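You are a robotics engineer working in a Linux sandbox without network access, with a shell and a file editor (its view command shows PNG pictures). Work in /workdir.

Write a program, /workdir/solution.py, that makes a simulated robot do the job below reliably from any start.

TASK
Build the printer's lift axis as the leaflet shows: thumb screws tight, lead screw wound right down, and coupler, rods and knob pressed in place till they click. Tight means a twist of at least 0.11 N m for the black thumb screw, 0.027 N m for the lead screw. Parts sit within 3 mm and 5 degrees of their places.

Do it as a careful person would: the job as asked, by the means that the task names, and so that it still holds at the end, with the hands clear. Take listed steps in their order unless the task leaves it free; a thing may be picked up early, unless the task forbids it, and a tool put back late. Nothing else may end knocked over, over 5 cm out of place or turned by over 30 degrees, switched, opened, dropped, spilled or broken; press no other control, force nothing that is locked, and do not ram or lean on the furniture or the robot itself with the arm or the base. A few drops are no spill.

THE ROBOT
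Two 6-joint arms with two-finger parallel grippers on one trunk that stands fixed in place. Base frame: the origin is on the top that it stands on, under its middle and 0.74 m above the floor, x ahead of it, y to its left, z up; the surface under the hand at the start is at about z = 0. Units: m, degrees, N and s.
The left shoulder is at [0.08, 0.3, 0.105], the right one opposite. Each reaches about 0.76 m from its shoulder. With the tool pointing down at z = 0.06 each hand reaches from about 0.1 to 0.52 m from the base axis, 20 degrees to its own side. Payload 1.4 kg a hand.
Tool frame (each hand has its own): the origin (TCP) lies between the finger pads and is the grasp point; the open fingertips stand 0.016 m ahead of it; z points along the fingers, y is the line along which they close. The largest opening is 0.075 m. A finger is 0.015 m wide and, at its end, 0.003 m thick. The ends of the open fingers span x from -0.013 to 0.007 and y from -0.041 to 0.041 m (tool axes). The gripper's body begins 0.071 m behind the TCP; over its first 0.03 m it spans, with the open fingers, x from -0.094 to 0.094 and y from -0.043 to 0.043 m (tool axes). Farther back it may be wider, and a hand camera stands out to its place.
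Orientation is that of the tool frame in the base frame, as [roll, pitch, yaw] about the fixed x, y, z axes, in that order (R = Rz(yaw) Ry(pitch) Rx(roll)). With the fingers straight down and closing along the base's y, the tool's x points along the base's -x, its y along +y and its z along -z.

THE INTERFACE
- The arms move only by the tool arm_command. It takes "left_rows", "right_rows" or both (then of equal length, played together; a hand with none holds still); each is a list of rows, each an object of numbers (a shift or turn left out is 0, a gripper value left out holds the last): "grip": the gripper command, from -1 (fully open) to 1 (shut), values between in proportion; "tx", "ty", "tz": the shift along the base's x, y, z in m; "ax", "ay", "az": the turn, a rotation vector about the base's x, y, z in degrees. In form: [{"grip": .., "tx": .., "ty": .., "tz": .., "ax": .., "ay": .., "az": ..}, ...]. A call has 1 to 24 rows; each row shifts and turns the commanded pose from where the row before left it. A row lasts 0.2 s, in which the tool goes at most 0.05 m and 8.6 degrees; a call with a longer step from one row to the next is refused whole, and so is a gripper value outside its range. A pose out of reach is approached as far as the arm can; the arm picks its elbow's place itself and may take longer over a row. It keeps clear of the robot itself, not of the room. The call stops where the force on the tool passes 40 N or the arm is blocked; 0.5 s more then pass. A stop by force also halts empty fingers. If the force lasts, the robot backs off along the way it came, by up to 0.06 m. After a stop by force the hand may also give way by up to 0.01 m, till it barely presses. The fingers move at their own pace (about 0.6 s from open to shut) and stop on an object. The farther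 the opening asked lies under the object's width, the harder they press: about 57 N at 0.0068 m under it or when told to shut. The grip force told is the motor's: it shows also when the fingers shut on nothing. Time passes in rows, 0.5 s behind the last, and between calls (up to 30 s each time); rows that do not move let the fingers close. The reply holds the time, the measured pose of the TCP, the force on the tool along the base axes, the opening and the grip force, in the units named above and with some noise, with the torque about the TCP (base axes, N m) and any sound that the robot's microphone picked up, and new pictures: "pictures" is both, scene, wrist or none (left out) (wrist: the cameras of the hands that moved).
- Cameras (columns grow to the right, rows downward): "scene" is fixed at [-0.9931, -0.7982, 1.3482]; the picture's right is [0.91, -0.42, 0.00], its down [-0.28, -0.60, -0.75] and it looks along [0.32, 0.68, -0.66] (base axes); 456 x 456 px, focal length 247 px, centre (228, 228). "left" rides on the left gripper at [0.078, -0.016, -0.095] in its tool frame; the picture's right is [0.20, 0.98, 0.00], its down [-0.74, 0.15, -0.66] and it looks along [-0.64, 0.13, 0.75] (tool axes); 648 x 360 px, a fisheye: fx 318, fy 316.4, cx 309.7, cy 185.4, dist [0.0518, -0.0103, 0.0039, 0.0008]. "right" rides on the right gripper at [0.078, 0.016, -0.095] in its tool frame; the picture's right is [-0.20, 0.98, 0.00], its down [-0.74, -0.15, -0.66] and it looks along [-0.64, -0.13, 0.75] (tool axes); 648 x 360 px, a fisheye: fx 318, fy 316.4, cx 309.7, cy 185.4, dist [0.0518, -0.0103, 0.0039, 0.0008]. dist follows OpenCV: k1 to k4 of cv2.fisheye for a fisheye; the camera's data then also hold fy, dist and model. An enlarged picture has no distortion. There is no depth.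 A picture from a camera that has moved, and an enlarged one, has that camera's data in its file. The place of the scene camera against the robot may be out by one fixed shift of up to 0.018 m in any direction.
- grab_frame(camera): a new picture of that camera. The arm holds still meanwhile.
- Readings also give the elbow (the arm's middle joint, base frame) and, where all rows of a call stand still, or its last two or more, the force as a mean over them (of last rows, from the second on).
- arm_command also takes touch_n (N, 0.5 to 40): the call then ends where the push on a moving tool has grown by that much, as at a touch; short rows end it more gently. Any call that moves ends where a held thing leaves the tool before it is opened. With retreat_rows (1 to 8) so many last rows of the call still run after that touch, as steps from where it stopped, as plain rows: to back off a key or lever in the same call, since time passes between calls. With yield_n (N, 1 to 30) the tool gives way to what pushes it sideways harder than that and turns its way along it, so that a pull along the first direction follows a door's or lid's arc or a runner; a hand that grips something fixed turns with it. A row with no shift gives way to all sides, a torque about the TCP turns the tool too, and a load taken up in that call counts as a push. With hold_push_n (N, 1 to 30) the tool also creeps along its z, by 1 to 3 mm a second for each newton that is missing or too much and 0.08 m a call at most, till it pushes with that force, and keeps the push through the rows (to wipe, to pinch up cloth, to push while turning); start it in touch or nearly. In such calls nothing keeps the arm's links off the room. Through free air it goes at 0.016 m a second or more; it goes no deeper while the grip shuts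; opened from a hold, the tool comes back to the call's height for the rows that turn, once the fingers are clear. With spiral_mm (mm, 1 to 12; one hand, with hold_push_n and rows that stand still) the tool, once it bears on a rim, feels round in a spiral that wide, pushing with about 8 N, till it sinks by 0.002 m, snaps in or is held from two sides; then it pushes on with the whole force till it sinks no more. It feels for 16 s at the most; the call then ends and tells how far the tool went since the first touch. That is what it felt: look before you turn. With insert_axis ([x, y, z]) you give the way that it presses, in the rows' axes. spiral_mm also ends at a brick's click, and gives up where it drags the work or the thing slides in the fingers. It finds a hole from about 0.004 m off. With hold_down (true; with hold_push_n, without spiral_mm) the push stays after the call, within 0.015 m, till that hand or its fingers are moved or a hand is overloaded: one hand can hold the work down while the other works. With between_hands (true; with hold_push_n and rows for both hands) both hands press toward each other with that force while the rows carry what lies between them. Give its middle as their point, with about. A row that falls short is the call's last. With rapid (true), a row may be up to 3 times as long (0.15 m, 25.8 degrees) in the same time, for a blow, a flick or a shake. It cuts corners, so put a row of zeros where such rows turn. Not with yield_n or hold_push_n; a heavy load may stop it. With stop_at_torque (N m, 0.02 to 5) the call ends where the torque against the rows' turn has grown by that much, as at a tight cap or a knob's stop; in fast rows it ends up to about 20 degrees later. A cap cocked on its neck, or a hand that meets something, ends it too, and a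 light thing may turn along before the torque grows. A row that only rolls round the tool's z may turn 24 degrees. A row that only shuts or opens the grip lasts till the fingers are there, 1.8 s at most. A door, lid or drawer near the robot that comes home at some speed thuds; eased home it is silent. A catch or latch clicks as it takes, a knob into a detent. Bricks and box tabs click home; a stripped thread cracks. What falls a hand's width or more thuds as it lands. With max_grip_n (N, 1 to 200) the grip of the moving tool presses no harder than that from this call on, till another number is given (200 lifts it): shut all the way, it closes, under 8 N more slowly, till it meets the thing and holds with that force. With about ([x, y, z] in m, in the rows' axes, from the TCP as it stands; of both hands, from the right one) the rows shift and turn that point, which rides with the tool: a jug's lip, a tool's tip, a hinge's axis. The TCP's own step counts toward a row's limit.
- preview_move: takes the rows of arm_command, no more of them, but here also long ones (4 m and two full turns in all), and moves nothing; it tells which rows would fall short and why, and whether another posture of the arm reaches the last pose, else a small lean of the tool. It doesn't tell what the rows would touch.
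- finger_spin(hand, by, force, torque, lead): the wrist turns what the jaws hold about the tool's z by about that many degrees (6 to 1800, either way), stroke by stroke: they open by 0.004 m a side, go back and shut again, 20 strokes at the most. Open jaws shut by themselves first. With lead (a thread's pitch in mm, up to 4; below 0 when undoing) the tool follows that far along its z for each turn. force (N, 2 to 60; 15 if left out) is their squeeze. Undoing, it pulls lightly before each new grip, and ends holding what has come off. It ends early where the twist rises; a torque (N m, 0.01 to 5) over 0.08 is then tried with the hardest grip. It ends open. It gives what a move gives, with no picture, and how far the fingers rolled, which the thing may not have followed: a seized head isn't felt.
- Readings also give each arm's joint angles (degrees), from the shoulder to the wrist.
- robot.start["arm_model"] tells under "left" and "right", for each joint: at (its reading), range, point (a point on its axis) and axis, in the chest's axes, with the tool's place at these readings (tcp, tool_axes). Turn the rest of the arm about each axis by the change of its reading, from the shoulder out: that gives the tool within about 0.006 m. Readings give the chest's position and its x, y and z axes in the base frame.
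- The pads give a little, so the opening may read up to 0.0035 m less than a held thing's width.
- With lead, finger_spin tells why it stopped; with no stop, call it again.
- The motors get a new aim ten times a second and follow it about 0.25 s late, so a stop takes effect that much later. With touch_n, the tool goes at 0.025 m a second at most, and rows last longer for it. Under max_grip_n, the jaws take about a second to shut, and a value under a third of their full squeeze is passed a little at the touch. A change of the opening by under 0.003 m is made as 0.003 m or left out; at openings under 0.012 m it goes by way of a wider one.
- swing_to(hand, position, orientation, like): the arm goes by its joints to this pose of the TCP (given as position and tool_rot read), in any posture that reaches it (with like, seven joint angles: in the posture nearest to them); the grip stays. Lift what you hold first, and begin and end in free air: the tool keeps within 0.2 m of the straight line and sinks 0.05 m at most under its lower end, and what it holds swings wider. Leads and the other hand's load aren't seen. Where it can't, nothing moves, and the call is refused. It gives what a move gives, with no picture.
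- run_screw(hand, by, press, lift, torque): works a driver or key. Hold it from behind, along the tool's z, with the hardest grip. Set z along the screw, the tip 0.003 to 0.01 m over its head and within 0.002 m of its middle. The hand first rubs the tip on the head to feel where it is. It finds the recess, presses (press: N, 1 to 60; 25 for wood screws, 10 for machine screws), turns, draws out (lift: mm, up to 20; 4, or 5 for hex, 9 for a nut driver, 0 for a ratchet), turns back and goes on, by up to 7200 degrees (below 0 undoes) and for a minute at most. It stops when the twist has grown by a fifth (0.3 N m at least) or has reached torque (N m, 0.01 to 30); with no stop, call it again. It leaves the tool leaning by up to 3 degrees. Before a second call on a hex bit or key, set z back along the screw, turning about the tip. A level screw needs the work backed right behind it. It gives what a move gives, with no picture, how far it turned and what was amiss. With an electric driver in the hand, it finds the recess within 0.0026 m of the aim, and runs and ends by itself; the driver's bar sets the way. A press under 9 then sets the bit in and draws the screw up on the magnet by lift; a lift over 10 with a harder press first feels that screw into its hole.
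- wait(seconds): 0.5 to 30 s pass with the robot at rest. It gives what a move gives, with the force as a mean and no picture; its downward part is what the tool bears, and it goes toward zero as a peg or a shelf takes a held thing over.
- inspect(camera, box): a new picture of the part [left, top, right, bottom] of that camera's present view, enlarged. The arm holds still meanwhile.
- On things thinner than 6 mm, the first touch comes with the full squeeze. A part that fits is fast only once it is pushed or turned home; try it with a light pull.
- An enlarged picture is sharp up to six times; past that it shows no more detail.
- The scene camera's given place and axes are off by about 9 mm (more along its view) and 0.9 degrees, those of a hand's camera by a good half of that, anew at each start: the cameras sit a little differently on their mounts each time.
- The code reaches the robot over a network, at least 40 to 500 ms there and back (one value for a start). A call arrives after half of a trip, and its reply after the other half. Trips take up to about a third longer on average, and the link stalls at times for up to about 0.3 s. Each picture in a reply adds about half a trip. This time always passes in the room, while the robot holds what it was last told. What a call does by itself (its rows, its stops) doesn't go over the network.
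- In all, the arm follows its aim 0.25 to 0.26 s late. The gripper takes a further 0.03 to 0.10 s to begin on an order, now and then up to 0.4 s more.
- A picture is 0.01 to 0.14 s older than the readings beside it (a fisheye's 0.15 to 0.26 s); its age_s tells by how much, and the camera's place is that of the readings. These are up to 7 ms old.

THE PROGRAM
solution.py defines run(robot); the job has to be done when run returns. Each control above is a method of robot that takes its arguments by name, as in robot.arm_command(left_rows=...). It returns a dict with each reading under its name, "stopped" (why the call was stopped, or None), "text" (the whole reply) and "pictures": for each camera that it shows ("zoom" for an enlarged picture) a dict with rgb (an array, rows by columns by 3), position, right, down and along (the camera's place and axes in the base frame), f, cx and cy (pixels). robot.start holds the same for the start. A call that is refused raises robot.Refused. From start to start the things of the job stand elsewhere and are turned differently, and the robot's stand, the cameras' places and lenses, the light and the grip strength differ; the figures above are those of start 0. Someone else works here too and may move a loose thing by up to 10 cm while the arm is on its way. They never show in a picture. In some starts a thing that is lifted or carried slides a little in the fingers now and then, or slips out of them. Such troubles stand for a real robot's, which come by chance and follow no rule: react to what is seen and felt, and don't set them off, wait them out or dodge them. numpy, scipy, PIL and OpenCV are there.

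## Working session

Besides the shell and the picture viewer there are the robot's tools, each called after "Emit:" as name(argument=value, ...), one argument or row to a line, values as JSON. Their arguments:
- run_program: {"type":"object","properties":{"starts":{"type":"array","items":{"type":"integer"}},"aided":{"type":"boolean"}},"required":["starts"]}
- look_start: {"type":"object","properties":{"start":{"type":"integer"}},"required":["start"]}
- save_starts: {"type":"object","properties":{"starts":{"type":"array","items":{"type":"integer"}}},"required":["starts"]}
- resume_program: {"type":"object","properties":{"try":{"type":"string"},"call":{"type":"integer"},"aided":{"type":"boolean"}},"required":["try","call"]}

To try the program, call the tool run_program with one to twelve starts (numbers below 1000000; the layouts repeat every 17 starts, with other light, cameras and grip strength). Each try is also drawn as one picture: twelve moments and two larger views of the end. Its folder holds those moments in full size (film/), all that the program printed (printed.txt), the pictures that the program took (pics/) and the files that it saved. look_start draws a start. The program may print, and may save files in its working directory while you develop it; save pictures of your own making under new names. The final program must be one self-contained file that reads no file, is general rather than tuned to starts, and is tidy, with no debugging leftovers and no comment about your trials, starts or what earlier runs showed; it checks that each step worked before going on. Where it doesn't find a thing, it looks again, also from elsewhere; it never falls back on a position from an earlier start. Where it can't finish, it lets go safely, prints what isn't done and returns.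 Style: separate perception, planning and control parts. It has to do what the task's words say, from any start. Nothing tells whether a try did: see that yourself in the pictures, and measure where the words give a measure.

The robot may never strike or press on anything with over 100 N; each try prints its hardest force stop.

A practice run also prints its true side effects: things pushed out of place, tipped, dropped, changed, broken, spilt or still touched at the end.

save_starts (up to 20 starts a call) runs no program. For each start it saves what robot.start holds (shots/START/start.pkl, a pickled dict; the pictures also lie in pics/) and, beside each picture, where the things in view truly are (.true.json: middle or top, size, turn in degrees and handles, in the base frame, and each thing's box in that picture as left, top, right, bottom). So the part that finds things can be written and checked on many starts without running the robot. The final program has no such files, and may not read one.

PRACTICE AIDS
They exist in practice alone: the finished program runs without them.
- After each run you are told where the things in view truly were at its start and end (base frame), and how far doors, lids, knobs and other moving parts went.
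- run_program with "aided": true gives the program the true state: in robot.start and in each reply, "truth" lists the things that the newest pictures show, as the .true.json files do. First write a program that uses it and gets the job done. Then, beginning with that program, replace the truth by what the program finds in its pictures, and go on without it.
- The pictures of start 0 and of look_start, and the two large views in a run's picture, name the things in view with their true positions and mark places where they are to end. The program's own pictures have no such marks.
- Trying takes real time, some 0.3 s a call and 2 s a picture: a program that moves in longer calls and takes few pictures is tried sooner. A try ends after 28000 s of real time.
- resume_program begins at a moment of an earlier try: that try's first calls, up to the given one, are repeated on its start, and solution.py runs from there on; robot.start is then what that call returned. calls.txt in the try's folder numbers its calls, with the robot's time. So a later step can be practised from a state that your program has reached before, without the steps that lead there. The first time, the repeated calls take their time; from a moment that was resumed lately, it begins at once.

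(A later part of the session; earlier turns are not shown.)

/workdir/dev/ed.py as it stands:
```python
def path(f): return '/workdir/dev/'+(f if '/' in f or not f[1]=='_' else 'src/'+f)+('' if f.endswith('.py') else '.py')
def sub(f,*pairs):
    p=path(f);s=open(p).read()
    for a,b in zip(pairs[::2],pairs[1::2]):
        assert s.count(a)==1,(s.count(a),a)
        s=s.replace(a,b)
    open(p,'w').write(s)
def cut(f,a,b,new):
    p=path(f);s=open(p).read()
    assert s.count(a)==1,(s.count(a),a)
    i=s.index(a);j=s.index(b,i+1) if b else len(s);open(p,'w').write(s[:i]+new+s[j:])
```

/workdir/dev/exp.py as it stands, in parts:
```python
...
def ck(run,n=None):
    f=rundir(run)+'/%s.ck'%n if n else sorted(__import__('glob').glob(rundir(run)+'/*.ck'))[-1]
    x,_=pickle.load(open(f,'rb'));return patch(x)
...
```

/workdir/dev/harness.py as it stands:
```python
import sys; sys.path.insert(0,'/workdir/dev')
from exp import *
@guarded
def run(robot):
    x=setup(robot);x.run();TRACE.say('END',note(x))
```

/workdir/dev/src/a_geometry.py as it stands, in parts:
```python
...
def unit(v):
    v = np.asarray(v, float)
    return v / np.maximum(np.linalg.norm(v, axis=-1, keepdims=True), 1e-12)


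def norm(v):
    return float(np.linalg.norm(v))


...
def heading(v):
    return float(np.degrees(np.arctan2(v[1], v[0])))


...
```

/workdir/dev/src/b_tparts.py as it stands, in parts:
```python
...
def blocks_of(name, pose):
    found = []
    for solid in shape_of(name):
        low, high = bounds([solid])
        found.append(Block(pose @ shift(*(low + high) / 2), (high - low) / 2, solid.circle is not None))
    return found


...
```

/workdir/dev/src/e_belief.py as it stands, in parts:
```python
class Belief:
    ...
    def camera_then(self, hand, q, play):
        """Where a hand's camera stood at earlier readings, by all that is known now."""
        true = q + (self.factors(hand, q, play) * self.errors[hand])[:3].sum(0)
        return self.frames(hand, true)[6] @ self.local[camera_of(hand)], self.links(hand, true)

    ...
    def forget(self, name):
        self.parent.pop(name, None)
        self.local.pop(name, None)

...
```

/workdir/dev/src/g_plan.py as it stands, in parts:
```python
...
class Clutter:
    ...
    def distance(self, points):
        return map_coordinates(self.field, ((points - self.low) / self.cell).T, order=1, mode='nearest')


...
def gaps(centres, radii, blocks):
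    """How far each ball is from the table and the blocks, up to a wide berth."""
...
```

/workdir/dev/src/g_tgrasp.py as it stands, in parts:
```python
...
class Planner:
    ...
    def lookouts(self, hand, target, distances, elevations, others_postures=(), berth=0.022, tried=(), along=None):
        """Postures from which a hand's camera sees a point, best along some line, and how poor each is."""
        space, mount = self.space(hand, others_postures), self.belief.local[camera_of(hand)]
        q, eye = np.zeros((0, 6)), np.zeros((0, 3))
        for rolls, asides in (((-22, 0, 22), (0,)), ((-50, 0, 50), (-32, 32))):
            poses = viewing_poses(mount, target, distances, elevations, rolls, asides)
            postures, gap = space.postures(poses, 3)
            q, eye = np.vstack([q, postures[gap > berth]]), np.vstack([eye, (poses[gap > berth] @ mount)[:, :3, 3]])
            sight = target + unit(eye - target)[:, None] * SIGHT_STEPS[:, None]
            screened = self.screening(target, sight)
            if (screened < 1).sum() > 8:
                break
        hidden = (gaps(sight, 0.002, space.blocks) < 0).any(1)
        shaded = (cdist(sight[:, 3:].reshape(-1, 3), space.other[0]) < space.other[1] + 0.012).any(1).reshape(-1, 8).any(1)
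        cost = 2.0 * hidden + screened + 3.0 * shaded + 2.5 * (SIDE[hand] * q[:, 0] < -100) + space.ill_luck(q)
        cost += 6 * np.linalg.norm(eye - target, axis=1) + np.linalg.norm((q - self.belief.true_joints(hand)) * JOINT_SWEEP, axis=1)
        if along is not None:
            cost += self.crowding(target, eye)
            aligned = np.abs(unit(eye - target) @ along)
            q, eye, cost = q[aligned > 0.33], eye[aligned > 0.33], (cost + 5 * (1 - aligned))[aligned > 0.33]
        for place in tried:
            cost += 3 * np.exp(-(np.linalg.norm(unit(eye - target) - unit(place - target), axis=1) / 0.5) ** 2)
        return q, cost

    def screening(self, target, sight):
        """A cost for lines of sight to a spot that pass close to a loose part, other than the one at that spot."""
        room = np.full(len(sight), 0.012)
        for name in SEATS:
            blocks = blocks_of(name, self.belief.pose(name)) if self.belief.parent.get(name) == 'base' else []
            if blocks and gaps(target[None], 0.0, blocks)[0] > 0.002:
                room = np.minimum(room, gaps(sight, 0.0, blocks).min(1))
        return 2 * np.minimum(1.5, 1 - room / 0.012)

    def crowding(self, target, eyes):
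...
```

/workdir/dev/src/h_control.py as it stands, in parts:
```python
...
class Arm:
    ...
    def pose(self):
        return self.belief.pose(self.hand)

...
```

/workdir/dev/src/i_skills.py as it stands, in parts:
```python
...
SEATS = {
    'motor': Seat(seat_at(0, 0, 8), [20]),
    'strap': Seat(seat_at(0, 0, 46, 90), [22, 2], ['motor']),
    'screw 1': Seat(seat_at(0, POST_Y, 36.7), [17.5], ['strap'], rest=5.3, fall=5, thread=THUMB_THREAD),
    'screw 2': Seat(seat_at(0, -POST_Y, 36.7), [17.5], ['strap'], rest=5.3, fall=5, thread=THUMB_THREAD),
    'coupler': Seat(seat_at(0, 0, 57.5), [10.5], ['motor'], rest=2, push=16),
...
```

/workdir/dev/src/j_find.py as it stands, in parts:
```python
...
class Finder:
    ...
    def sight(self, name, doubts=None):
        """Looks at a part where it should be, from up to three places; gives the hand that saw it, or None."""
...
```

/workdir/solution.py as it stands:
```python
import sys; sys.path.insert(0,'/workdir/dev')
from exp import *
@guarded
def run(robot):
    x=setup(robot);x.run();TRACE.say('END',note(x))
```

```bash
cd /workdir/dev; cat > e1.py <<'E'
from ed import *
sub('g_tgrasp',"""        room = np.full(len(sight), 0.012)
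        for name in SEATS:
            blocks = blocks_of(name, self.belief.pose(name)) if self.belief.parent.get(name) == 'base' else []
            if blocks and gaps(target[None], 0.0, blocks)[0] > 0.002:
                room = np.minimum(room, gaps(sight, 0.0, blocks).min(1))
        return 2 * np.minimum(1.5, 1 - room / 0.012)
""","""        points, room = np.vstack([target, *sight]), np.full(len(sight), 0.012)
        for name in SEATS:
            if self.belief.parent.get(name) == 'base':
                away = np.min([block.distance(points) for block in blocks_of(name, self.belief.pose(name))], 0)
                if away[0] > 0.002:
                    room = np.minimum(room, away[1:].reshape(sight.shape[:2]).min(1))
        return 2 * np.minimum(1.5, 1 - room / 0.012)
""")
E
python3 e1.py;  python3 - <<'E'
from exp import *
x=ck('076_start146','0106');b=x.belief;b.forget('screw 2')
for t in ([0.433,-0.29,0.008],[0.439,-0.299,0.008]):
  t=np.array(t);p=x.planner;tried=[]
  for k in range(3):
    t0=time.time();q,c=p.lookouts('right',t,(0.17,0.21,0.26,0.32),(42,54,66),tried=tried);i=c.argmin()
    cam=b.camera_then('right',q[i],np.zeros(6))[0][:3,3];tried.append(cam)
    print(len(q),c[i].round(2),round(heading(cam-t)),round(np.degrees(np.arcsin(unit(cam-t)[2]))),round(norm(cam-t),2),'%.2f'%(time.time()-t0))
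E
cat src/i_skills.py
```

```text
12 2.22 -132 42 0.32 0.08
12 5.22 -132 42 0.32 0.08
12 8.22 -132 42 0.32 0.08
318 1.47 82 66 0.16 0.21
318 1.89 -62 41 0.17 0.21
318 2.18 -144 41 0.21 0.21


# Joint angles of the left arm, high above everything, from which its camera sees its side of the table.
SURVEY_POSTURES = np.array([[-24, -14, 93, 79, 15, -52], [-52, -26, 101, 77, 27, -58], [-28, 4, 68, 67, 28, -107],
                            [10, -30, 96, 77, 11, -71], [45, -35, 113, 75, 43, -101], [65, -5, 99, 71, 37, -105],
                            [52, -1, 77, 83, -11, 103], [10, -36, 96, 82, -32, 105]], float)
UNSEEN = [Block(shift(0.3, 0, 0.09), (1, 1, 0.09)), Block(shift(0.68, 0, 0.14), (0.3, 1, 0.135))]


def pecks_for(name):
    """Small changes of a part's pose by which it is tried at a narrow place, in their order."""
    near, far = ([shift(radius * np.cos(a), radius * np.sin(a)) for a in np.radians([0, 180, 90, 270]) + radius / MM]
                 for radius in (1.3 * MM, 2.4 * MM))
    turns = [turn(Z, angle) for angle in (1.6, -1.6, 3, -3) if symmetry_of(name)]
    return [np.eye(4)] * 2 + turns[:2] + near + turns[2:] + far


class Hands:
    """What the two arms can do with the parts."""

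    def __init__(self, link, belief, eyes, planner):
        self.link, self.belief, self.eyes, self.planner = link, belief, eyes, planner
        self.arms, self.hold = {hand: Arm(link, belief, hand) for hand in HANDS}, {}

    # ---- Getting about

    def travel(self, hand, q, berth=0.018):
        arm = self.arms[hand]
        space = self.planner.space(hand)
        for share in (1.0, 0.55, 0.25) if space.clearance(q)[0] > -0.005 else ():
            route = space.route(arm.joints(), q, share * berth)
            if route is not None:
                self.belief.trodden[hand] = [*self.belief.trodden[hand][-20:], arm.joints(), *route]
                for posture in route:
                    arm.follow([posture], min(0.6 if self.belief.held_by(hand) else 1.0, 2 * share), rest=int(np.array_equal(posture, q)))
                return
        self.belief.unlucky[hand].append(q)
        raise NoWay(f'the {hand} arm finds no free way')

    def rise(self, hand):
        """Lifts a hand from where it stands at the start, clear of what may be between its fingers."""
        arm = self.arms[hand]
        start = arm.pose()
        outward = start[:2, 3] - shoulder(hand)[:2]
        plane, far = on_table(*shoulder(hand)[:2], heading(outward)), norm(outward)
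        facing = turn(Z, yaw_of(start @ DOWN) - heading(outward)) @ DOWN
        for reach, height, tilt, pace in ((far, 0.14, 3, 0.5), (far - 0.01, 0.23, 23, 1), (min(far, 0.2), 0.23, 23, 1)):
            if start[2, 3] < 0.2:
                arm.glide(plane @ shift(reach, 0, height) @ turn(Y, -tilt) @ facing, pace=pace, rest=0)

    def assume(self, hand, posture):
        """Goes high above the table to a posture that is given for the left arm."""
        offsets = self.belief.errors[hand][0]
        q = np.clip(mirrored(hand, posture), LOWEST + offsets + 3, HIGHEST + offsets - 3)
        if np.abs(q - self.arms[hand].joints()).max() > 6:
            self.travel(hand, q, 0.025)

    def park(self, hand):
        self.assume(hand, PARKED)

    def approach(self, hand, poses, opening=None):
        """Goes to the first of these tool poses, with the other arm out of the way of them all and empty fingers at some opening."""
        q = self.belief.solve(hand, np.array(poses))
        if np.isnan(q).any():
            raise Setback('a pose is out of reach')
        if opening:
            self.open_if_free(hand, opening)
        mine, other = self.planner.body(hand, q), self.planner.body(OTHER[hand])
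        if (cdist(mine[0], other[0]) - mine[1][:, None] - other[1]).min() < 0.04:
            self.park(OTHER[hand])
        try:
            self.travel(hand, q[0])
        except NoWay:
            self.park(OTHER[hand])
            self.travel(hand, q[0])
        if opening:
            self.open_to(hand, opening)

    def take_post(self, hand, postures, costs):
        """Goes to the best of some postures that can be reached; tells whether there was one."""
        for best in np.argsort(costs)[:4]:
            if self.planner.space(hand).route(self.arms[hand].joints(), postures[best]) is not None:
                self.travel(hand, postures[best])
                return True
        return False

    def watch(self, hand, target, others_postures, along=None):
        """Points a hand's camera at a spot, clear of where the other arm will work; tells whether it could."""
        self.open_if_free(hand)
        for way in (along, None) if along is not None else (None,):
            if self.take_post(hand, *self.planner.lookouts(hand, target, (0.22, 0.28, 0.35, 0.43), (20, 32, 45, 58), others_postures, along=way)):
                self.open_if_free(hand)
                return True
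        return False

    # ---- Taking and leaving

    def open_to(self, hand, opening):
        if abs(self.arms[hand].opening() - opening) > 0.0025:
            self.arms[hand].grip(opening, 200)

    def open_if_free(self, hand, opening=FULL_OPENING):
        """Sets empty fingers to an opening if there is room; wide open they are out of their camera's view."""
        if not self.belief.held_by(hand) and self.planner.space(hand, opening=opening).clearance(self.arms[hand].joints())[0] > 0.008:
            self.open_to(hand, opening)

    def take(self, name, move):
        arm, lift = self.arms[move.hand], self.planner.lift_for(name)
        self.grasp(name, move)
        arm.carry(WEIGHTS.get(kind_of(name), 0.2))
        arm.glide(moved(arm.pose(), lift * Z), pace=0.4)

    def grasp(self, name, move):
        hand, arm, hold, spin = move.hand, self.arms[move.hand], move.hold, move.spin
        for _ in range(4):
            self.belief.reframe(name, spin)
            planned, doubts = self.belief.pose(name) @ move.grasp, resting_doubts(name, self.belief.pose(name))
            self.approach(hand, [hold.backed(planned), planned], hold.width + hold.spare)
            seen = self.eyes.track([hand], name, doubts)
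            if seen is False:
                raise Missing(name)
            goal = self.belief.pose(name) @ move.grasp
            if norm(goal[:3, 3] - planned[:3, 3]) < 0.008 and angle_between(goal[:3, 1], planned[:3, 1]) < 10:
                break
            spin = self.planner.boldly(self.planner.respin, name, move)
            if spin is None:
                raise Setback(f'the {name} has moved')
        else:
            raise Setback(f'the {name} does not lie still')
        arm.glide(hold.backed(goal, 0.35), PINCH)
        if self.eyes.track([hand], name, doubts[:2] if is_lying(self.belief.pose(name)) or not seen else doubts[:1]) is False:
            arm.glide(hold.backed(goal), PINCH)
            raise Missing(name)
        self.close_on(hand, name, hold, move.grasp)

    def close_on(self, hand, name, hold, grasp):
        arm, goal = self.arms[hand], self.belief.pose(name) @ grasp
        arm.glide(goal, PINCH, pace=0.15)
        arm.settle(goal, PINCH, 0.0007)
        arm.grip(0.0, 200)
        TRACE('gripped', name=name, w=arm.opening(), miss=(arm.miss(goal, PINCH) * 1e3).round(1))
        self.hold[hand] = hold
        if not self.holds(hand):
            self.open_to(hand, hold.width + hold.spare)
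            arm.glide(hold.backed(goal), PINCH)
            raise Missing(name)
        self.belief.hang(name, hand)
        self.belief.reframe(name, grasp @ inverse(squared(grasp)))
        grasp = squared(grasp)
        self.belief.loosen(name, carried(grasp, spread([0.5, 2, 0.3], [2, 1, 2], PINCH)))
        self.belief.constrain(hand, name, inverse(grasp), np.linalg.inv(carried(grasp, spread([99, 0.25, 99], [0.3, 99, 0.3], PINCH))))

    def holds(self, hand):
        width = self.hold[hand].width
        return -min(0.0045, 0.6 * width) < self.arms[hand].opening() - width < 0.0012

    def is_empty(self, hand):
        return self.arms[hand].opening() < 0.5 * self.hold[hand].width

    def let_go(self, hand, name, parent):
        arm = self.arms[hand]
        arm.grip(self.hold[hand].width + SPARE_TO_LEAVE, 200)
        self.belief.hang(name, parent)
        arm.carry(0.0)
        arm.glide(self.hold[hand].backed(arm.pose()))

    def review(self, hand, name):
        """Measures how a held part hangs in the fingers, with the other hand's camera too if that can be done."""
        pose, tool = self.belief.pose(name), self.arms[hand].pose()
        cameras = [OTHER[hand]] * self.watch(OTHER[hand], apply(pose, 0.02 * Z), (), tool[:3, 1]) + [hand]
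        self.eyes.track_held(cameras, name, sliding_doubts(inverse(self.belief.local[name])), True)

    def dropped(self, hand):
        """The part that has slipped out of a hand, if any."""
        name = self.belief.held_by(hand)
        if name:
            self.link.call('wait', seconds=1.0)
            if self.is_empty(hand):
                self.belief.hang(name, 'base')
                self.arms[hand].carry(0.0)
                return name
        return None


class NoWay(Setback):
    """An arm is hemmed in."""


class BadGrasp(Setback):
    """A part has to be set down and taken anew."""


class Missing(Setback):
    """A part is not where it was thought to be."""

    def __init__(self, name):
        super().__init__(f'the {name} is not where it was')
        self.name = name


def resting_doubts(name, pose):
    """By how much a part at rest may have shifted and turned about the vertical: a little, more, and more yet if it can roll."""
    if symmetry_of(name) or is_lying(pose):
        turns = np.array([0.02, 0.02, 1.0])
    else:
        turns = np.array([0.5, 0.5, 0.02]) if kind_of(name) in ('rod', 'lead screw', 'screw') else np.full(3, 0.02)
    level = inverse(pose) @ frame(origin=apply(pose, heart_of(name)))
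    doubts = [carried(level, spread([size, size, 0.05], turns * size)) for size in (1.0, 6.0)]
    if can_roll(name, pose):
        doubts.append(carried(level @ turn(Z, heading(pose[:3, 2])), spread([6, 18, 0.05], turns * 14)))
    return doubts


def sliding_doubts(grasp):
    """By how much a part in this grasp may have slid and swung between the pads: a little, and much."""
    return [carried(grasp, spread([size, 0.15 * size, size], [0.2 * size, turned, 0.2 * size], PINCH)) + spread([0.01, 0.01, down], 0.01)
            for size, turned, down in ((0.7, 1.4, 0.01), (3, 6, 5))]


class Fitting:
    """Brings one held part onto its seat, watched by both cameras."""

    def __init__(self, hands, hand, name, seat, in_place=False):
        self.hands, self.belief, self.eyes, self.link = hands, hands.belief, hands.eyes, hands.link
        self.hand, self.arm, self.name, self.seat = hand, hands.arms[hand], name, seat
        self.grasp, self.offset, self.cameras = inverse(self.belief.local[name]), np.eye(4), [hand]
        self.clicks = self.link.clicks
        if in_place:
            yaw = yaw_of(inverse(seat.pose) @ self.belief.relative(seat.parent, name)[0])
            self.goal, self.lowest = seat.pose @ turn(Z, yaw - (wrap(yaw, 360 / symmetry_of(name)) if symmetry_of(name) else 0)), 0.0
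            return
        way = hands.planner.boldly(hands.planner.delivery, hand, name, seat, hands.hold[hand])
        if way is None:
            raise BadGrasp(f'the {name} cannot reach its place in this grasp')
        self.goal, self.lowest = seat.pose @ way[1], way[2]

    def place(self, height=0.0):
        """The pose that the part is to have at some height over its seat, shifted as its guides are there."""
        pose, strays = moved(self.belief.pose(self.seat.parent) @ self.goal, height * Z), []
        for guide in self.seat.guides:
            level = np.clip(self.goal[2, 3] + height - SEATS[guide].pose[2, 3], 0, top_of(guide)[2])
            strays.append(apply(self.belief.pose(guide) - self.belief.pose('foot') @ SEATS[guide].pose, level * Z))
        return moved(pose, np.mean(strays, 0) * [1, 1, 0]) if strays else pose

    def tool(self, height):
        return self.place(height) @ self.offset @ inverse(self.belief.local[self.name])

    def tip(self):
        return self.belief.local[self.name][:3, 3]

    def height(self):
        return self.belief.pose(self.name)[2, 3] - self.place()[2, 3]

    def go(self, height, pace=0.4, **options):
        reply = self.arm.glide(self.tool(height), self.tip(), pace, **options)
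        if not self.hands.holds(self.hand):
            raise Setback(f'the {self.name} is not in the fingers as it was')
        return reply

    def arrive(self):
        stations = [self.tool(height) for height in (self.seat.top + HOVER, self.lowest)]
        stations.append(self.hands.hold[self.hand].backed(stations[-1]))
        target = self.place()[:3, 3] + (self.seat.top + 0.006) * Z
        along = stations[0][:3, 1] if is_long(self.name) else None
        postures = self.belief.solve(self.hand, np.array(stations))
        if (self.seat.parent != 'base' or is_long(self.name)) and self.hands.watch(OTHER[self.hand], target, postures, along):
            self.cameras.append(OTHER[self.hand])
        if len(self.belief.unlucky[self.hand]) < 5 and self.eyes.slippage(self.name) > 0.008:
            raise Setback(f'the {self.name} has slid down in the fingers')
        self.hands.approach(self.hand, stations)

    def look(self, wary=False):
        """Measures the seat and the part; one that has slid far in the fingers is planned for anew."""
        parent, setbacks = self.seat.parent, len(self.belief.unlucky[self.hand])
        if parent != 'base' and self.eyes.track(self.cameras[::-1], parent, resting_doubts(parent, np.eye(4))) is False:
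            raise Missing(parent)
        for guide in self.seat.guides:
            self.eyes.track(self.cameras, guide, [spread([0.2, 0.2, 0.05], [0.1, 0.1, 0.3 * bool(symmetry_of(guide))])])
        cameras = self.cameras[::-1] if is_long(self.name) else self.cameras
        sure = self.eyes.track_held(cameras, self.name, sliding_doubts(self.grasp), wary or setbacks > 0)
        slide = self.grasp @ self.belief.local[self.name]
        if parent != 'base' and setbacks < 5 and not (sure and norm(slide[:3, 3]) < 0.006 and lean_of(slide) < 4):
            raise Setback(f'the {self.name} has slid in the fingers')

    def enter(self, entry):
        """Feels the part past a narrow place; a round one, which can't jam, is also given a light push."""
        depth = min(0.006, entry - self.lowest + 0.003)
        for attempt, offset in enumerate(pecks_for(self.name)):
            if attempt:
                self.go(entry + 0.005)
            if attempt < 2 and entry == self.seat.top or attempt == 1:
                self.look(attempt > 0)
            self.offset = offset
            self.go(entry + 0.004, 0.25)
            if self.arm.settle(self.tool(entry + 0.002), self.tip()) > 0.005:
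                break
            for push in (0.0, 4.0) if attempt and not symmetry_of(self.name) else (0.0,):
                self.go(entry - depth, 0.12, push=push)
                TRACE('enter', name=self.name, attempt=attempt, push=push, past=(entry - self.height()) * 1e3, F=self.link.force(self.hand))
                if self.height() < entry - min(0.003, entry - self.lowest - 0.001):
                    return
        raise Setback(f'the {self.name} does not go in')

    def slide_down(self, floor):
        """Goes down in short stages till the part is at this height or sticks, so that it is never pushed hard."""
        for height in (*np.arange(self.height() - 0.012, floor + 0.005, -0.012), floor + 0.002):
            self.go(height, 0.3, push=0.0, rest=0)
            TRACE('stage', lag=(self.height() - height) * 1e3, lat=(self.arm.miss(self.tool(height), self.tip())[:2] * 1e3).round(1), F=self.link.force(self.hand))
            if self.height() > height + 0.007:
                return
        self.go(floor - 0.002 * (self.lowest <= self.seat.rest), 0.15, push=0.0)

    def lower(self):
        """Brings the part down to where it is let go; where that fails, it is drawn out again."""
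        try:
            if not len(self.seat.entries):
                self.look()
                self.go(self.lowest + 0.006)
                self.arm.settle(self.tool(self.lowest + 0.004), self.tip())
            for entry in self.seat.entries[self.seat.entries > self.lowest]:
                self.enter(entry)
            floor = max(self.lowest, self.seat.rest)
            self.slide_down(floor)
            TRACE('lowered', name=self.name, height=self.height() * 1e3, floor=floor * 1e3, F=self.link.force(self.hand), lat=(self.arm.miss(self.tool(floor), self.tip())[:2] * 1e3).round(1))
            aside = norm(self.arm.miss(self.tool(floor), self.tip())[:2]) * (self.seat.parent != 'base')
            highest = max(floor, self.seat.rest + self.seat.fall) + 0.006
            if self.height() > (min(highest, self.seat.top - 0.002) if self.seat.top > self.lowest else highest) or aside > 0.005:
                raise Setback(f'the {self.name} sticks above its place')
        except Setback:
            if not self.hands.is_empty(self.hand):
                self.arm.glide(moved(self.arm.pose(), max(0.001, self.seat.top + HOVER - self.height()) * Z), pace=0.3)
            raise

    def stir(self):
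        """Moves the part about on its seat by a little, and leaves it in the middle."""
        self.look()
        height = self.height()
        for self.offset in pecks_for(self.name)[1:8] + [np.eye(4)]:
            self.go(height, 0.2, push=0.0, rest=2)

    def clicked(self):
        return self.link.clicks > self.clicks

    def press(self):
        """Pushes harder step by step till the part clicks."""
        for push in np.arange(4, min(34, strongest_push(self.hand, self.arm.joints())), 3):
            if self.clicked() or self.go(self.height(), 0.25, push=push, rest=2)['stopped']:
                break
            TRACE('press', push=push, height=self.height() * 1e3, F=self.link.force(self.hand), lat=(self.arm.miss(self.tool(0), self.tip())[:2] * 1e3).round(1))
        self.go(self.height(), 0.4, push=0.0)

    def release(self):
        """Lets the part go, and notes where it should now lie."""
        try:
            self.hands.let_go(self.hand, self.name, self.seat.parent)
        finally:
            pose = moved(self.goal, self.seat.rest * (not self.clicked()) * Z)
            doubt = spread([0.7, 0.7, 2], [1, 1, 0.01 + bool(symmetry_of(self.name))])
            self.belief.put(self.name, self.seat.parent, pose, doubt if self.seat.parent != 'base' else 4 * resting_doubts(self.name, pose)[0])


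class Winding:
    """Turns a screw home stroke by stroke."""

    def __init__(self, hands, name):
        self.hands, self.belief, self.eyes, self.link = hands, hands.belief, hands.eyes, hands.link
        self.name, self.thread = name, SEATS[name].thread
        plan = hands.planner.strokes(name, SEATS[name])
        if plan is None:
            raise Setback(f'no hand can turn the {name}')
        self.hand, self.grasp, self.angles, self.door = plan
        self.arm, self.cameras, self.strokes = hands.arms[self.hand], [self.hand], 0
        self.opening = self.thread.hold.width + self.thread.hold.spare
        hands.hold[self.hand] = self.thread.hold

    def __enter__(self):
        stations = [self.thread.hold.backed(self.tool(self.door))] + [self.tool(angle) for angle in self.angles[::3]]
        target = apply(self.tool(self.door), PINCH)
        if self.hands.watch(OTHER[self.hand], target, self.belief.solve(self.hand, np.array(stations))):
            self.cameras.append(OTHER[self.hand])
        self.hands.approach(self.hand, stations, self.opening)
        self.look()
        self.arm.glide(self.tool(self.door), PINCH)
        return self

    def __exit__(self, *_):
        self.hands.open_to(self.hand, self.opening)
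        self.swing(self.door)
        self.arm.glide(self.thread.hold.backed(self.arm.pose()))

    def height(self):
        return self.hands.planner.misfit(self.name)[0][2]

    def tool(self, angle, sunk=0.0):
        above = max(0.0, self.height() - self.thread.follow) + sunk
        pinch = apply(self.grasp, PINCH)[2] * Z
        return frame(origin=apply(self.belief.pose(self.name), pinch - above * Z) - pinch) @ turn(Z, angle) @ self.grasp

    def angle(self):
        middle = self.angles.mean()
        return middle + wrap(yaw_of(self.arm.pose() @ inverse(self.grasp)) - middle)

    def look(self):
        if self.eyes.track(self.cameras, 'foot', resting_doubts('foot', np.eye(4))) is False:
            raise Missing('foot')
        doubts = [spread([0.05, 0.05, size], 0.01) for size in ((0.01,) if is_long(self.name) else (0.6, 4.0))]
        if self.eyes.track(self.cameras, self.name, doubts) is False:
            raise Missing(self.name)

    def arc(self, end):
        start = self.angle()
        return np.linspace(start, end, 2 + int(abs(end - start) / 10))[1:]

    def swing(self, end):
        self.arm.follow(self.arm.postures([self.tool(angle) for angle in self.arc(end)]))

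    def stroke(self, **options):
        """Takes a new grip and turns; gives the angle, and whether the twist stopped it."""
        self.swing(self.angles[0])
        self.strokes += 1
        if self.strokes % 3 == 0:
            self.look()
        self.arm.settle(self.tool(self.angles[0]), PINCH, 0.0008, 3)
        self.arm.grip(0.0, self.thread.squeeze)
        if not self.hands.holds(self.hand):
            raise Missing(self.name)
        start, angles = self.angle(), self.arc(self.angles[-1])
        sinks = np.minimum(self.thread.pitch * (start - angles) / 360, max(0.0, self.height() + 0.001))
        reply = self.arm.follow(self.arm.postures([self.tool(*aim) for aim in zip(angles, sinks)]), 0.9, push=0.5, **options)
        turned = start - self.angle()
        self.belief.reframe(self.name, shift(z=-min(sinks[-1], self.thread.pitch * turned / 360)))
        TRACE('stroke', name=self.name, height=self.height() * 1e3, turned=turned, twist=self.link.readings[self.hand + '_moment'][2], F=self.link.force(self.hand), miss=(self.arm.miss(self.tool(self.angle()), PINCH) * 1e3).round(1))
        self.arm.glide(self.tool(self.angle() + 2), PINCH, push=0.0, rest=0)
        self.arm.grip(self.opening, 200)
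        return turned, 'torque' in (reply['stopped'] or '')

    def degrees_left(self):
        return 360 * max(0.0, self.height()) / self.thread.pitch

    def till_stopped(self, times):
        """Winds till the twist has ended so many strokes in a row early, the last one at once if it is to be tight."""
        allowance, stops, arc = 1.5 * self.degrees_left() + 2000, 0, np.ptp(self.angles)
        while allowance > 0:
            turned, stopped = self.stroke(stop_at_torque=self.thread.twist)
            stops, allowance = stops + 1 if stopped and turned < 0.85 * arc else 0, allowance - max(turned, 60)
            if stops >= times + 3 or stops >= times and self.height() < 0.002 and (times == 1 or turned < 15):
                return
        raise Setback(f'the {self.name} does not come tight')

    def till_slipping(self):
        """Winds all the way down and on, with the fingers slipping on the screw, which they do at more than its twist."""
        left = self.degrees_left() + 420
        while left > 0:
            left -= max(self.stroke()[0], 20)


def seat_at(x, y, z, yaw=0.0):
    return shift(x * MM, y * MM, z * MM) @ turn(Z, yaw)


THUMB_THREAD = Thread(0.8, Hold(17, (28, 29.5), spare=9), squeeze=45, twist=0.15, follow=6)
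LEAD_THREAD = Thread(8, Hold(8, (128, 120, 112, 104), spare=14, way_out=SIDEWAYS), squeeze=30)
SEATS = {
    'motor': Seat(seat_at(0, 0, 8), [20]),
    'strap': Seat(seat_at(0, 0, 46, 90), [22, 2], ['motor']),
    'screw 1': Seat(seat_at(0, POST_Y, 36.7), [17.5], ['strap'], rest=5.3, fall=5, thread=THUMB_THREAD),
    'screw 2': Seat(seat_at(0, -POST_Y, 36.7), [17.5], ['strap'], rest=5.3, fall=5, thread=THUMB_THREAD),
    'coupler': Seat(seat_at(0, 0, 57.5), [10.5], ['motor'], rest=2, push=16),
    'rod 1': Seat(seat_at(ROD_X, 0, 8), [20], rest=2, push=20),
    'rod 2': Seat(seat_at(-ROD_X, 0, 8), [20], rest=2, push=20),
    'sleeve 1': Seat(seat_at(ROD_X, 0, 28), [150], ['rod 1'], fall=46),
    'sleeve 2': Seat(seat_at(-ROD_X, 0, 28), [150], ['rod 2'], fall=46),
    'carriage': Seat(seat_at(0, 0, 88), [90], ['rod 1', 'rod 2'], fall=46),
    'bushing 1': Seat(seat_at(ROD_X, 0, 89), [89], ['rod 1'], rest=15, fall=10),
    'bushing 2': Seat(seat_at(-ROD_X, 0, 89), [89], ['rod 2'], rest=15, fall=10),
    'lead screw': Seat(seat_at(0, 0, 70.5), [37.5], ['carriage'], rest=32, thread=LEAD_THREAD),
    'top block': Seat(seat_at(0, 0, 166), [39.5, 12], ['rod 1', 'rod 2', 'lead screw'], fall=5),
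    'knob': Seat(seat_at(0, 0, 193.5), [12], ['lead screw'], rest=2, push=16),
}
```

```bash
cd /workdir/dev; cat > e1.py <<'E'
from ed import *
sub('g_tgrasp',"""            screened = self.screening(target, sight)
            if (screened < 1).sum() > 8:
                break
""","""            cost = self.screening(target, sight)
            for place in tried:
                cost += 3 * np.exp(-(np.linalg.norm(unit(eye - target) - unit(place - target), axis=1) / 0.5) ** 2)
            if (cost < 1).sum() > 8:
                break
""","""        cost = 2.0 * hidden + screened + 3.0 * shaded""","""        cost += 2.0 * hidden + 3.0 * shaded""","""        for place in tried:
            cost += 3 * np.exp(-(np.linalg.norm(unit(eye - target) - unit(place - target), axis=1) / 0.5) ** 2)
        return q, cost
""","""        return q, cost
""")
E
python3 e1.py; grep -n "def lookouts" -A28 src/g_tgrasp.py; python3 - <<'E'
from exp import *
x=ck('076_start146','0106');b=x.belief;b.forget('screw 2')
for t in ([0.433,-0.29,0.008],[0.9,0,0.]):
  t=np.array(t);p=x.planner;tried=[]
  for k in range(3):
    t0=time.time();q,c=p.lookouts('right',t,(0.17,0.21,0.26,0.32),(42,54,66),tried=tried,along=X if t[0]>.8 else None)
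    if not len(q): print('none');continue
    i=c.argmin()
    cam=b.camera_then('right',q[i],np.zeros(6))[0][:3,3];tried.append(cam)
    print(len(q),c[i].round(2),round(heading(cam-t)),round(np.degrees(np.arcsin(unit(cam-t)[2]))),round(norm(cam-t),2),'%.2f'%(time.time()-t0))
E
grep -h "MISHAP" /workdir/runs/076_start1{47,49,51,52,53,56}/log.txt | cut -c1-200; grep -B12 -A3 "MISHAP" /workdir/runs/076_start151/log.txt | cut -c1-200 | tail -40
```

```text
406:    def lookouts(self, hand, target, distances, elevations, others_postures=(), berth=0.022, tried=(), along=None):
407-        """Postures from which a hand's camera sees a point, best along some line, and how poor each is."""
408-        space, mount = self.space(hand, others_postures), self.belief.local[camera_of(hand)]
409-        q, eye = np.zeros((0, 6)), np.zeros((0, 3))
410-        for rolls, asides in (((-22, 0, 22), (0,)), ((-50, 0, 50), (-32, 32))):
411-            poses = viewing_poses(mount, target, distances, elevations, rolls, asides)
412-            postures, gap = space.postures(poses, 3)
413-            q, eye = np.vstack([q, postures[gap > berth]]), np.vstack([eye, (poses[gap > berth] @ mount)[:, :3, 3]])
414-            sight = target + unit(eye - target)[:, None] * SIGHT_STEPS[:, None]
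415-            cost = self.screening(target, sight)
416-            for place in tried:
417-                cost += 3 * np.exp(-(np.linalg.norm(unit(eye - target) - unit(place - target), axis=1) / 0.5) ** 2)
418-            if (cost < 1).sum() > 8:
419-                break
420-        hidden = (gaps(sight, 0.002, space.blocks) < 0).any(1)
421-        shaded = (cdist(sight[:, 3:].reshape(-1, 3), space.other[0]) < space.other[1] + 0.012).any(1).reshape(-1, 8).any(1)
422-        cost += 2.0 * hidden + 3.0 * shaded + 2.5 * (SIDE[hand] * q[:, 0] < -100) + space.ill_luck(q)
423-        cost += 6 * np.linalg.norm(eye - target, axis=1) + np.linalg.norm((q - self.belief.true_joints(hand)) * JOINT_SWEEP, axis=1)
424-        if along is not None:
425-            cost += self.crowding(target, eye)
426-            aligned = np.abs(unit(eye - target) @ along)
427-            q, eye, cost = q[aligned > 0.33], eye[aligned > 0.33], (cost + 5 * (1 - aligned))[aligned > 0.33]
428-        return q, cost
429-
430-    def screening(self, target, sight):
431-        """A cost for lines of sight to a spot that pass close to a loose part, other than the one at that spot."""
432-        points, room = np.vstack([target, *sight]), np.full(len(sight), 0.012)
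433-        for name in SEATS:
434-            if self.belief.parent.get(name) == 'base':
12 2.22 -132 42 0.32 0.07
291 1.49 82 66 0.17 0.19
291 1.98 -25 40 0.21 0.19
none
none
none
[593 1177] MISHAP Missing the coupler is not where it was ['fit', 'fetch', 'take', 'grasp']
[915 1718] MISHAP Setback the bushing 1 sticks above its place ['fit', 'put', 'lower']
[1175 2082] MISHAP Missing the foot is not where it was ['wind_down', 'till_slipping', 'stroke', 'look']
[264 543] MISHAP Setback the screw 1 has slid in the fingers ['fit', 'put', 'lower', 'enter', 'look']
[343 690] MISHAP Setback the screw 2 has slid in the fingers ['fit', 'put', 'lower', 'enter', 'look']
[902 1857] MISHAP Setback the right arm stopped: a pose was out of reach ['fit', 'fetch', 'take', 'grasp', 'approach', 'travel', 'follow']
[907 1870] MISHAP Setback the right arm stopped: a pose was out of reach ['fit', 'fetch', 'take', 'grasp', 'glide', 'follow']
[913 1890] MISHAP Setback the right arm stopped: a pose was out of reach ['fit', 'fetch', 'take', 'grasp', 'glide', 'follow']
[791 1671] MISHAP Setback the sleeve 2 sticks above its place ['fit', 'put', 'lower']
[819 1714] MISHAP Setback the sleeve 2 sticks above its place ['fit', 'put', 'lower']
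[276 502] MISHAP Setback the right arm stopped: stopped in row 7 (right hand): the held thing left the tool; the commanded pose is now the measured one ['fit', 'put', 'arrive', 'approach', 'travel', '
[423 771] MISHAP Setback the screw 2 has slid in the fingers ['fit', 'put', 'lower', 'enter', 'look']
[1015 1853] MISHAP Setback the sleeve 2 sticks above its place ['fit', 'put', 'lower']
[1163 2075] MISHAP Setback the bushing 2 has slid in the fingers ['fit', 'put', 'lower', 'enter', 'look']
[1175 2090] MISHAP Setback the bushing 2 has slid in the fingers ['fit', 'put', 'lower', 'enter', 'look']
[256 473] MISHAP Setback the screw 2 is not in the fingers as it was ['fit', 'fetch', 'put', 'lower', 'go']
[283 529] MISHAP Missing the screw 2 is not where it was ['fit', 'fetch', 'take', 'grasp', 'close_on']
[344 651] MISHAP Setback the screw 2 has slid in the fingers ['fit', 'put', 'lower', 'enter', 'look']
[1439 2677] MISHAP Setback the top block does not go in ['fit', 'put', 'lower', 'enter']
[342 681] fit#149 left screw 2 sup 1.00 n 85 surprise 0.5  [-0.5 -0.1 -0.1 -0.   1.2  0. ]
[342 681] fit#150 right screw 2 sup 0.93 n 76 surprise 3.7  [-1.4 -0.4 -1.  -0.2  3.5 -0. ]
[342 681] fit#151 left screw 2 sup 1.00 n 100 surprise 0.3  [-0.3 -0.  -0.  -0.1  0.7  0. ]
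[342 681] fit#152 right screw 2 sup 0.94 n 76 surprise 3.9  [-0.6 -0.3 -1.2 -0.2  1.5 -0. ]
[342 681] fit#153 right screw 2 sup 0.95 n 75 surprise 0.9  [-0.6  0.2  0.1  0.   2.1 -0. ]
[342 681] fit#154 left screw 2 sup 1.00 n 112 surprise 3.1  [ 0.4 -0.2  1.4 -0.2  0.5  0. ]
[342 681] fit#155 right screw 2 sup 0.95 n 75 surprise 1.0  [ 0.4  0.1  0.4  0.   1.5 -0. ]
[342 681] fit#156 left screw 2 sup 1.00 n 111 surprise 2.6  [ 0.4 -0.2  1.2 -0.2  0.5  0. ]
[342 681] fit#157 right screw 2 sup 0.95 n 75 surprise 0.5  [ 0.6  0.   0.3 -0.   0.2 -0. ]
[342 681] fit#158 left screw 2 sup 1.00 n 112 surprise 2.4  [ 0.2 -0.1  1.  -0.2  0.3  0. ]
[342 681] held name=screw 2 merits=[0.37 0.85 0.85 0.85 0.86 0.86 0.86] changes=[[0, 0, 0, 0, 0, 0], [-4, 0, 6, 0, 8, 0], [-5, 0, 6, 0, 10, 0], [-5, 0, 6, 0, 8, -1], [-7, 0, 6, 0, 14, 0], [-6, 0, 6, 0
[343 690] MISHAP Setback the screw 2 has slid in the fingers ['fit', 'put', 'lower', 'enter', 'look']
[350 701] fit#159 right foot sup 0.83 n 303 surprise 0.9  [ 0.1 -0.6  0.2 -0.1 -0.1  0.4]
[351 701] fit#160 left strap sup 0.78 n 209 surprise 3.0  [ 0.3 -0.3 -0.6 -0.3 -0.  -0.7]
[352 701] fit#161 right strap sup 0.84 n 219 surprise 1.0  [-0.   0.1 -0.1  0.1 -0.  -0.2]
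--
[888 1828] stage lag=0.089 lat=[-0.4  0.5] F=[ 0.2 -1.2  1.1]
[889 1830] stage lag=-0.2192 lat=[-0.4  0.7] F=[-0.1 -1.2  0.4]
[890 1831] stage lag=0.7605 lat=[-0.4  0.8] F=[-0.2 -1.2  0.1]
[891 1833] stage lag=0.9501 lat=[-0.2  0.9] F=[ 2.  -3.6  0. ]
[892 1835] stage lag=-1.5885 lat=[-0.   0.9] F=[ 0.5 -1.3  0.5]
[893 1836] stage lag=1.794 lat=[-0.3  1. ] F=[-0.2  0.5  0.4]
[894 1838] lowered name=sleeve 2 height=25.8632 floor=24.0 F=[ 0.2 -0.4  0. ] lat=[0.7 1.4]
[897 1842] fit#303 left sleeve 2 sup 0.95 n 143 surprise 1.0  [-0.9  0.4  0.9 -0.1 -0.2 -0.1]
[897 1842] check name=sleeve 2 seen=True off=[0.489  0.191  0.9379] angle=0.2213
[897 1842] STEP fit the carriage cpu 127 rss 463 foot [0.186, -0.08] -115 | sleeve 1 [-36, -76, 0]/0 | sleeve 2 [0, 0, 0]/0
[897 1842] move name=carriage hand=right cost=5.7741 tilt=20.0 pinch=[0.04 0.   0.01] relay=False
[901 1851]   reply arm_command {} None ["right hand out of reach, approached as far as the arm can: row 20 (row 20: the arm would meet the robot's body; short by 0.005 m and 2.0 degrees)"]
[902 1857] MISHAP Setback the right arm stopped: a pose was out of reach ['fit', 'fetch', 'take', 'grasp', 'approach', 'travel', 'follow']
[904 1859] move name=carriage hand=right cost=7.1884 tilt=10.0 pinch=[0.022  0.     0.0092] relay=[0.295, -0.195, 0.0]
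[906 1869] fit#304 right carriage sup 0.96 n 223 surprise 1.4  [ 0.5 -1.6  0.2 -0.1  0.   0.2]
[907 1869]   reply arm_command {} None ["right hand out of reach, approached as far as the arm can: row 1 (row 1: the arm would meet the robot's body; short by 0.008 m and 0.0 degrees)"]
[907 1870] MISHAP Setback the right arm stopped: a pose was out of reach ['fit', 'fetch', 'take', 'grasp', 'glide', 'follow']
[908 1872] move name=carriage hand=right cost=7.7354 tilt=10.0 pinch=[0.022  0.     0.0092] relay=[0.295, -0.195, 0.0]
[911 1886] fit#305 right carriage sup 0.99 n 226 surprise 1.2  [ 0.2  0.5  0.2 -0.   0.1 -0.2]
[912 1886]   reply arm_command {} None ["right hand out of reach, approached as far as the arm can: row 1 (row 1: the arm would meet the robot's body; short by 0.004 m and 0.0 degrees)"]
[913 1890] MISHAP Setback the right arm stopped: a pose was out of reach ['fit', 'fetch', 'take', 'grasp', 'glide', 'follow']
[915 1892] move name=carriage hand=right cost=8.725 tilt=38.0 pinch=[0.04 0.   0.01] relay=[0.205, -0.27, 0.0]
[919 1905] fit#306 right carriage sup 0.94 n 208 surprise 2.6  [ 2.7  1.7  0.2  0.1 -0.  -0.2]
[921 1908] fit#307 right carriage sup 0.96 n 201 surprise 1.2  [ 0.6 -0.6  0.3 -0.   0.  -0.2]
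```

```bash
cd /workdir; grep -B6 -A8 "MISHAP Missing the foot" runs/076_start149/log.txt | cut -c1-200; find runs -name "*.ck" -not -path "runs/076_start146/*" -delete; df -h /workdir | tail -1; cp dev/harness.py solution.py
```

```text
[1173 2074] hunt name=foot merit=0.6154 change=[-1.1 -0.3  0.1  0.3  0.   0.2]
[1173 2074] fit#287 right foot sup 0.69 n 175 surprise 0.3  [-0.  -0.   0.1  0.  -0.  -0. ]
[1173 2074] fit#288 left foot sup 0.20 n 226 surprise 2.0 BAD [ 1.3  0.6 -0.1  0.  -0.  -0.1]
[1173 2074] hunt name=foot merit=0.6123 change=[-1.1 -0.4  0.1  0.1 -0.   0.2]
[1173 2074] fit#289 right foot sup 0.69 n 176 surprise 0.4  [ 0.  -0.   0.1  0.1 -0.  -0. ]
[1173 2074] fit#290 left foot sup 0.20 n 225 surprise 2.0 BAD [ 1.3  0.6 -0.1  0.  -0.  -0.1]
[1175 2082] MISHAP Missing the foot is not where it was ['wind_down', 'till_slipping', 'stroke', 'look']
[1181 2091] fit#291 right foot sup 0.74 n 283 surprise 1.1  [-1.3 -0.8 -0.2 -0.   0.   0.3]
[1185 2100] fit#292 left foot sup 0.85 n 42 surprise 2.6  [-1.   3.  -1.4  0.3  0.1 -0.2]
[1186 2100] fit#293 right lead screw sup 0.95 n 69 surprise 1.6  [ 0.7 -1.3  0.2 -0.  -0.   0. ]
[1187 2100] fit#294 left lead screw sup 0.93 n 64 surprise 1.1  [-0.2  0.2  0.   0.   0.   0. ]
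[1192 2113] stroke name=lead screw height=-1.0 turned=129.5465 twist=0.14 F=[ 0.2 -1.8 -0.3] miss=[ 2.  -0.4 -0.7]
[1197 2127] stroke name=lead screw height=-1.0 turned=130.0464 twist=0.15 F=[ 0.7 -1.5  0.2] miss=[ 0.9 -0.2  0. ]
[1201 2134] fit#295 right lead screw sup 0.91 n 82 surprise 1.2  [ 0.9  1.   0.2  0.  -0.   0. ]
[1202 2134] fit#296 left lead screw sup 0.88 n 80 surprise 1.5  [-0.1  0.7 -0.2 -0.  -0.  -0. ]
/dev/vda        252G   24G   58G  29% /
```

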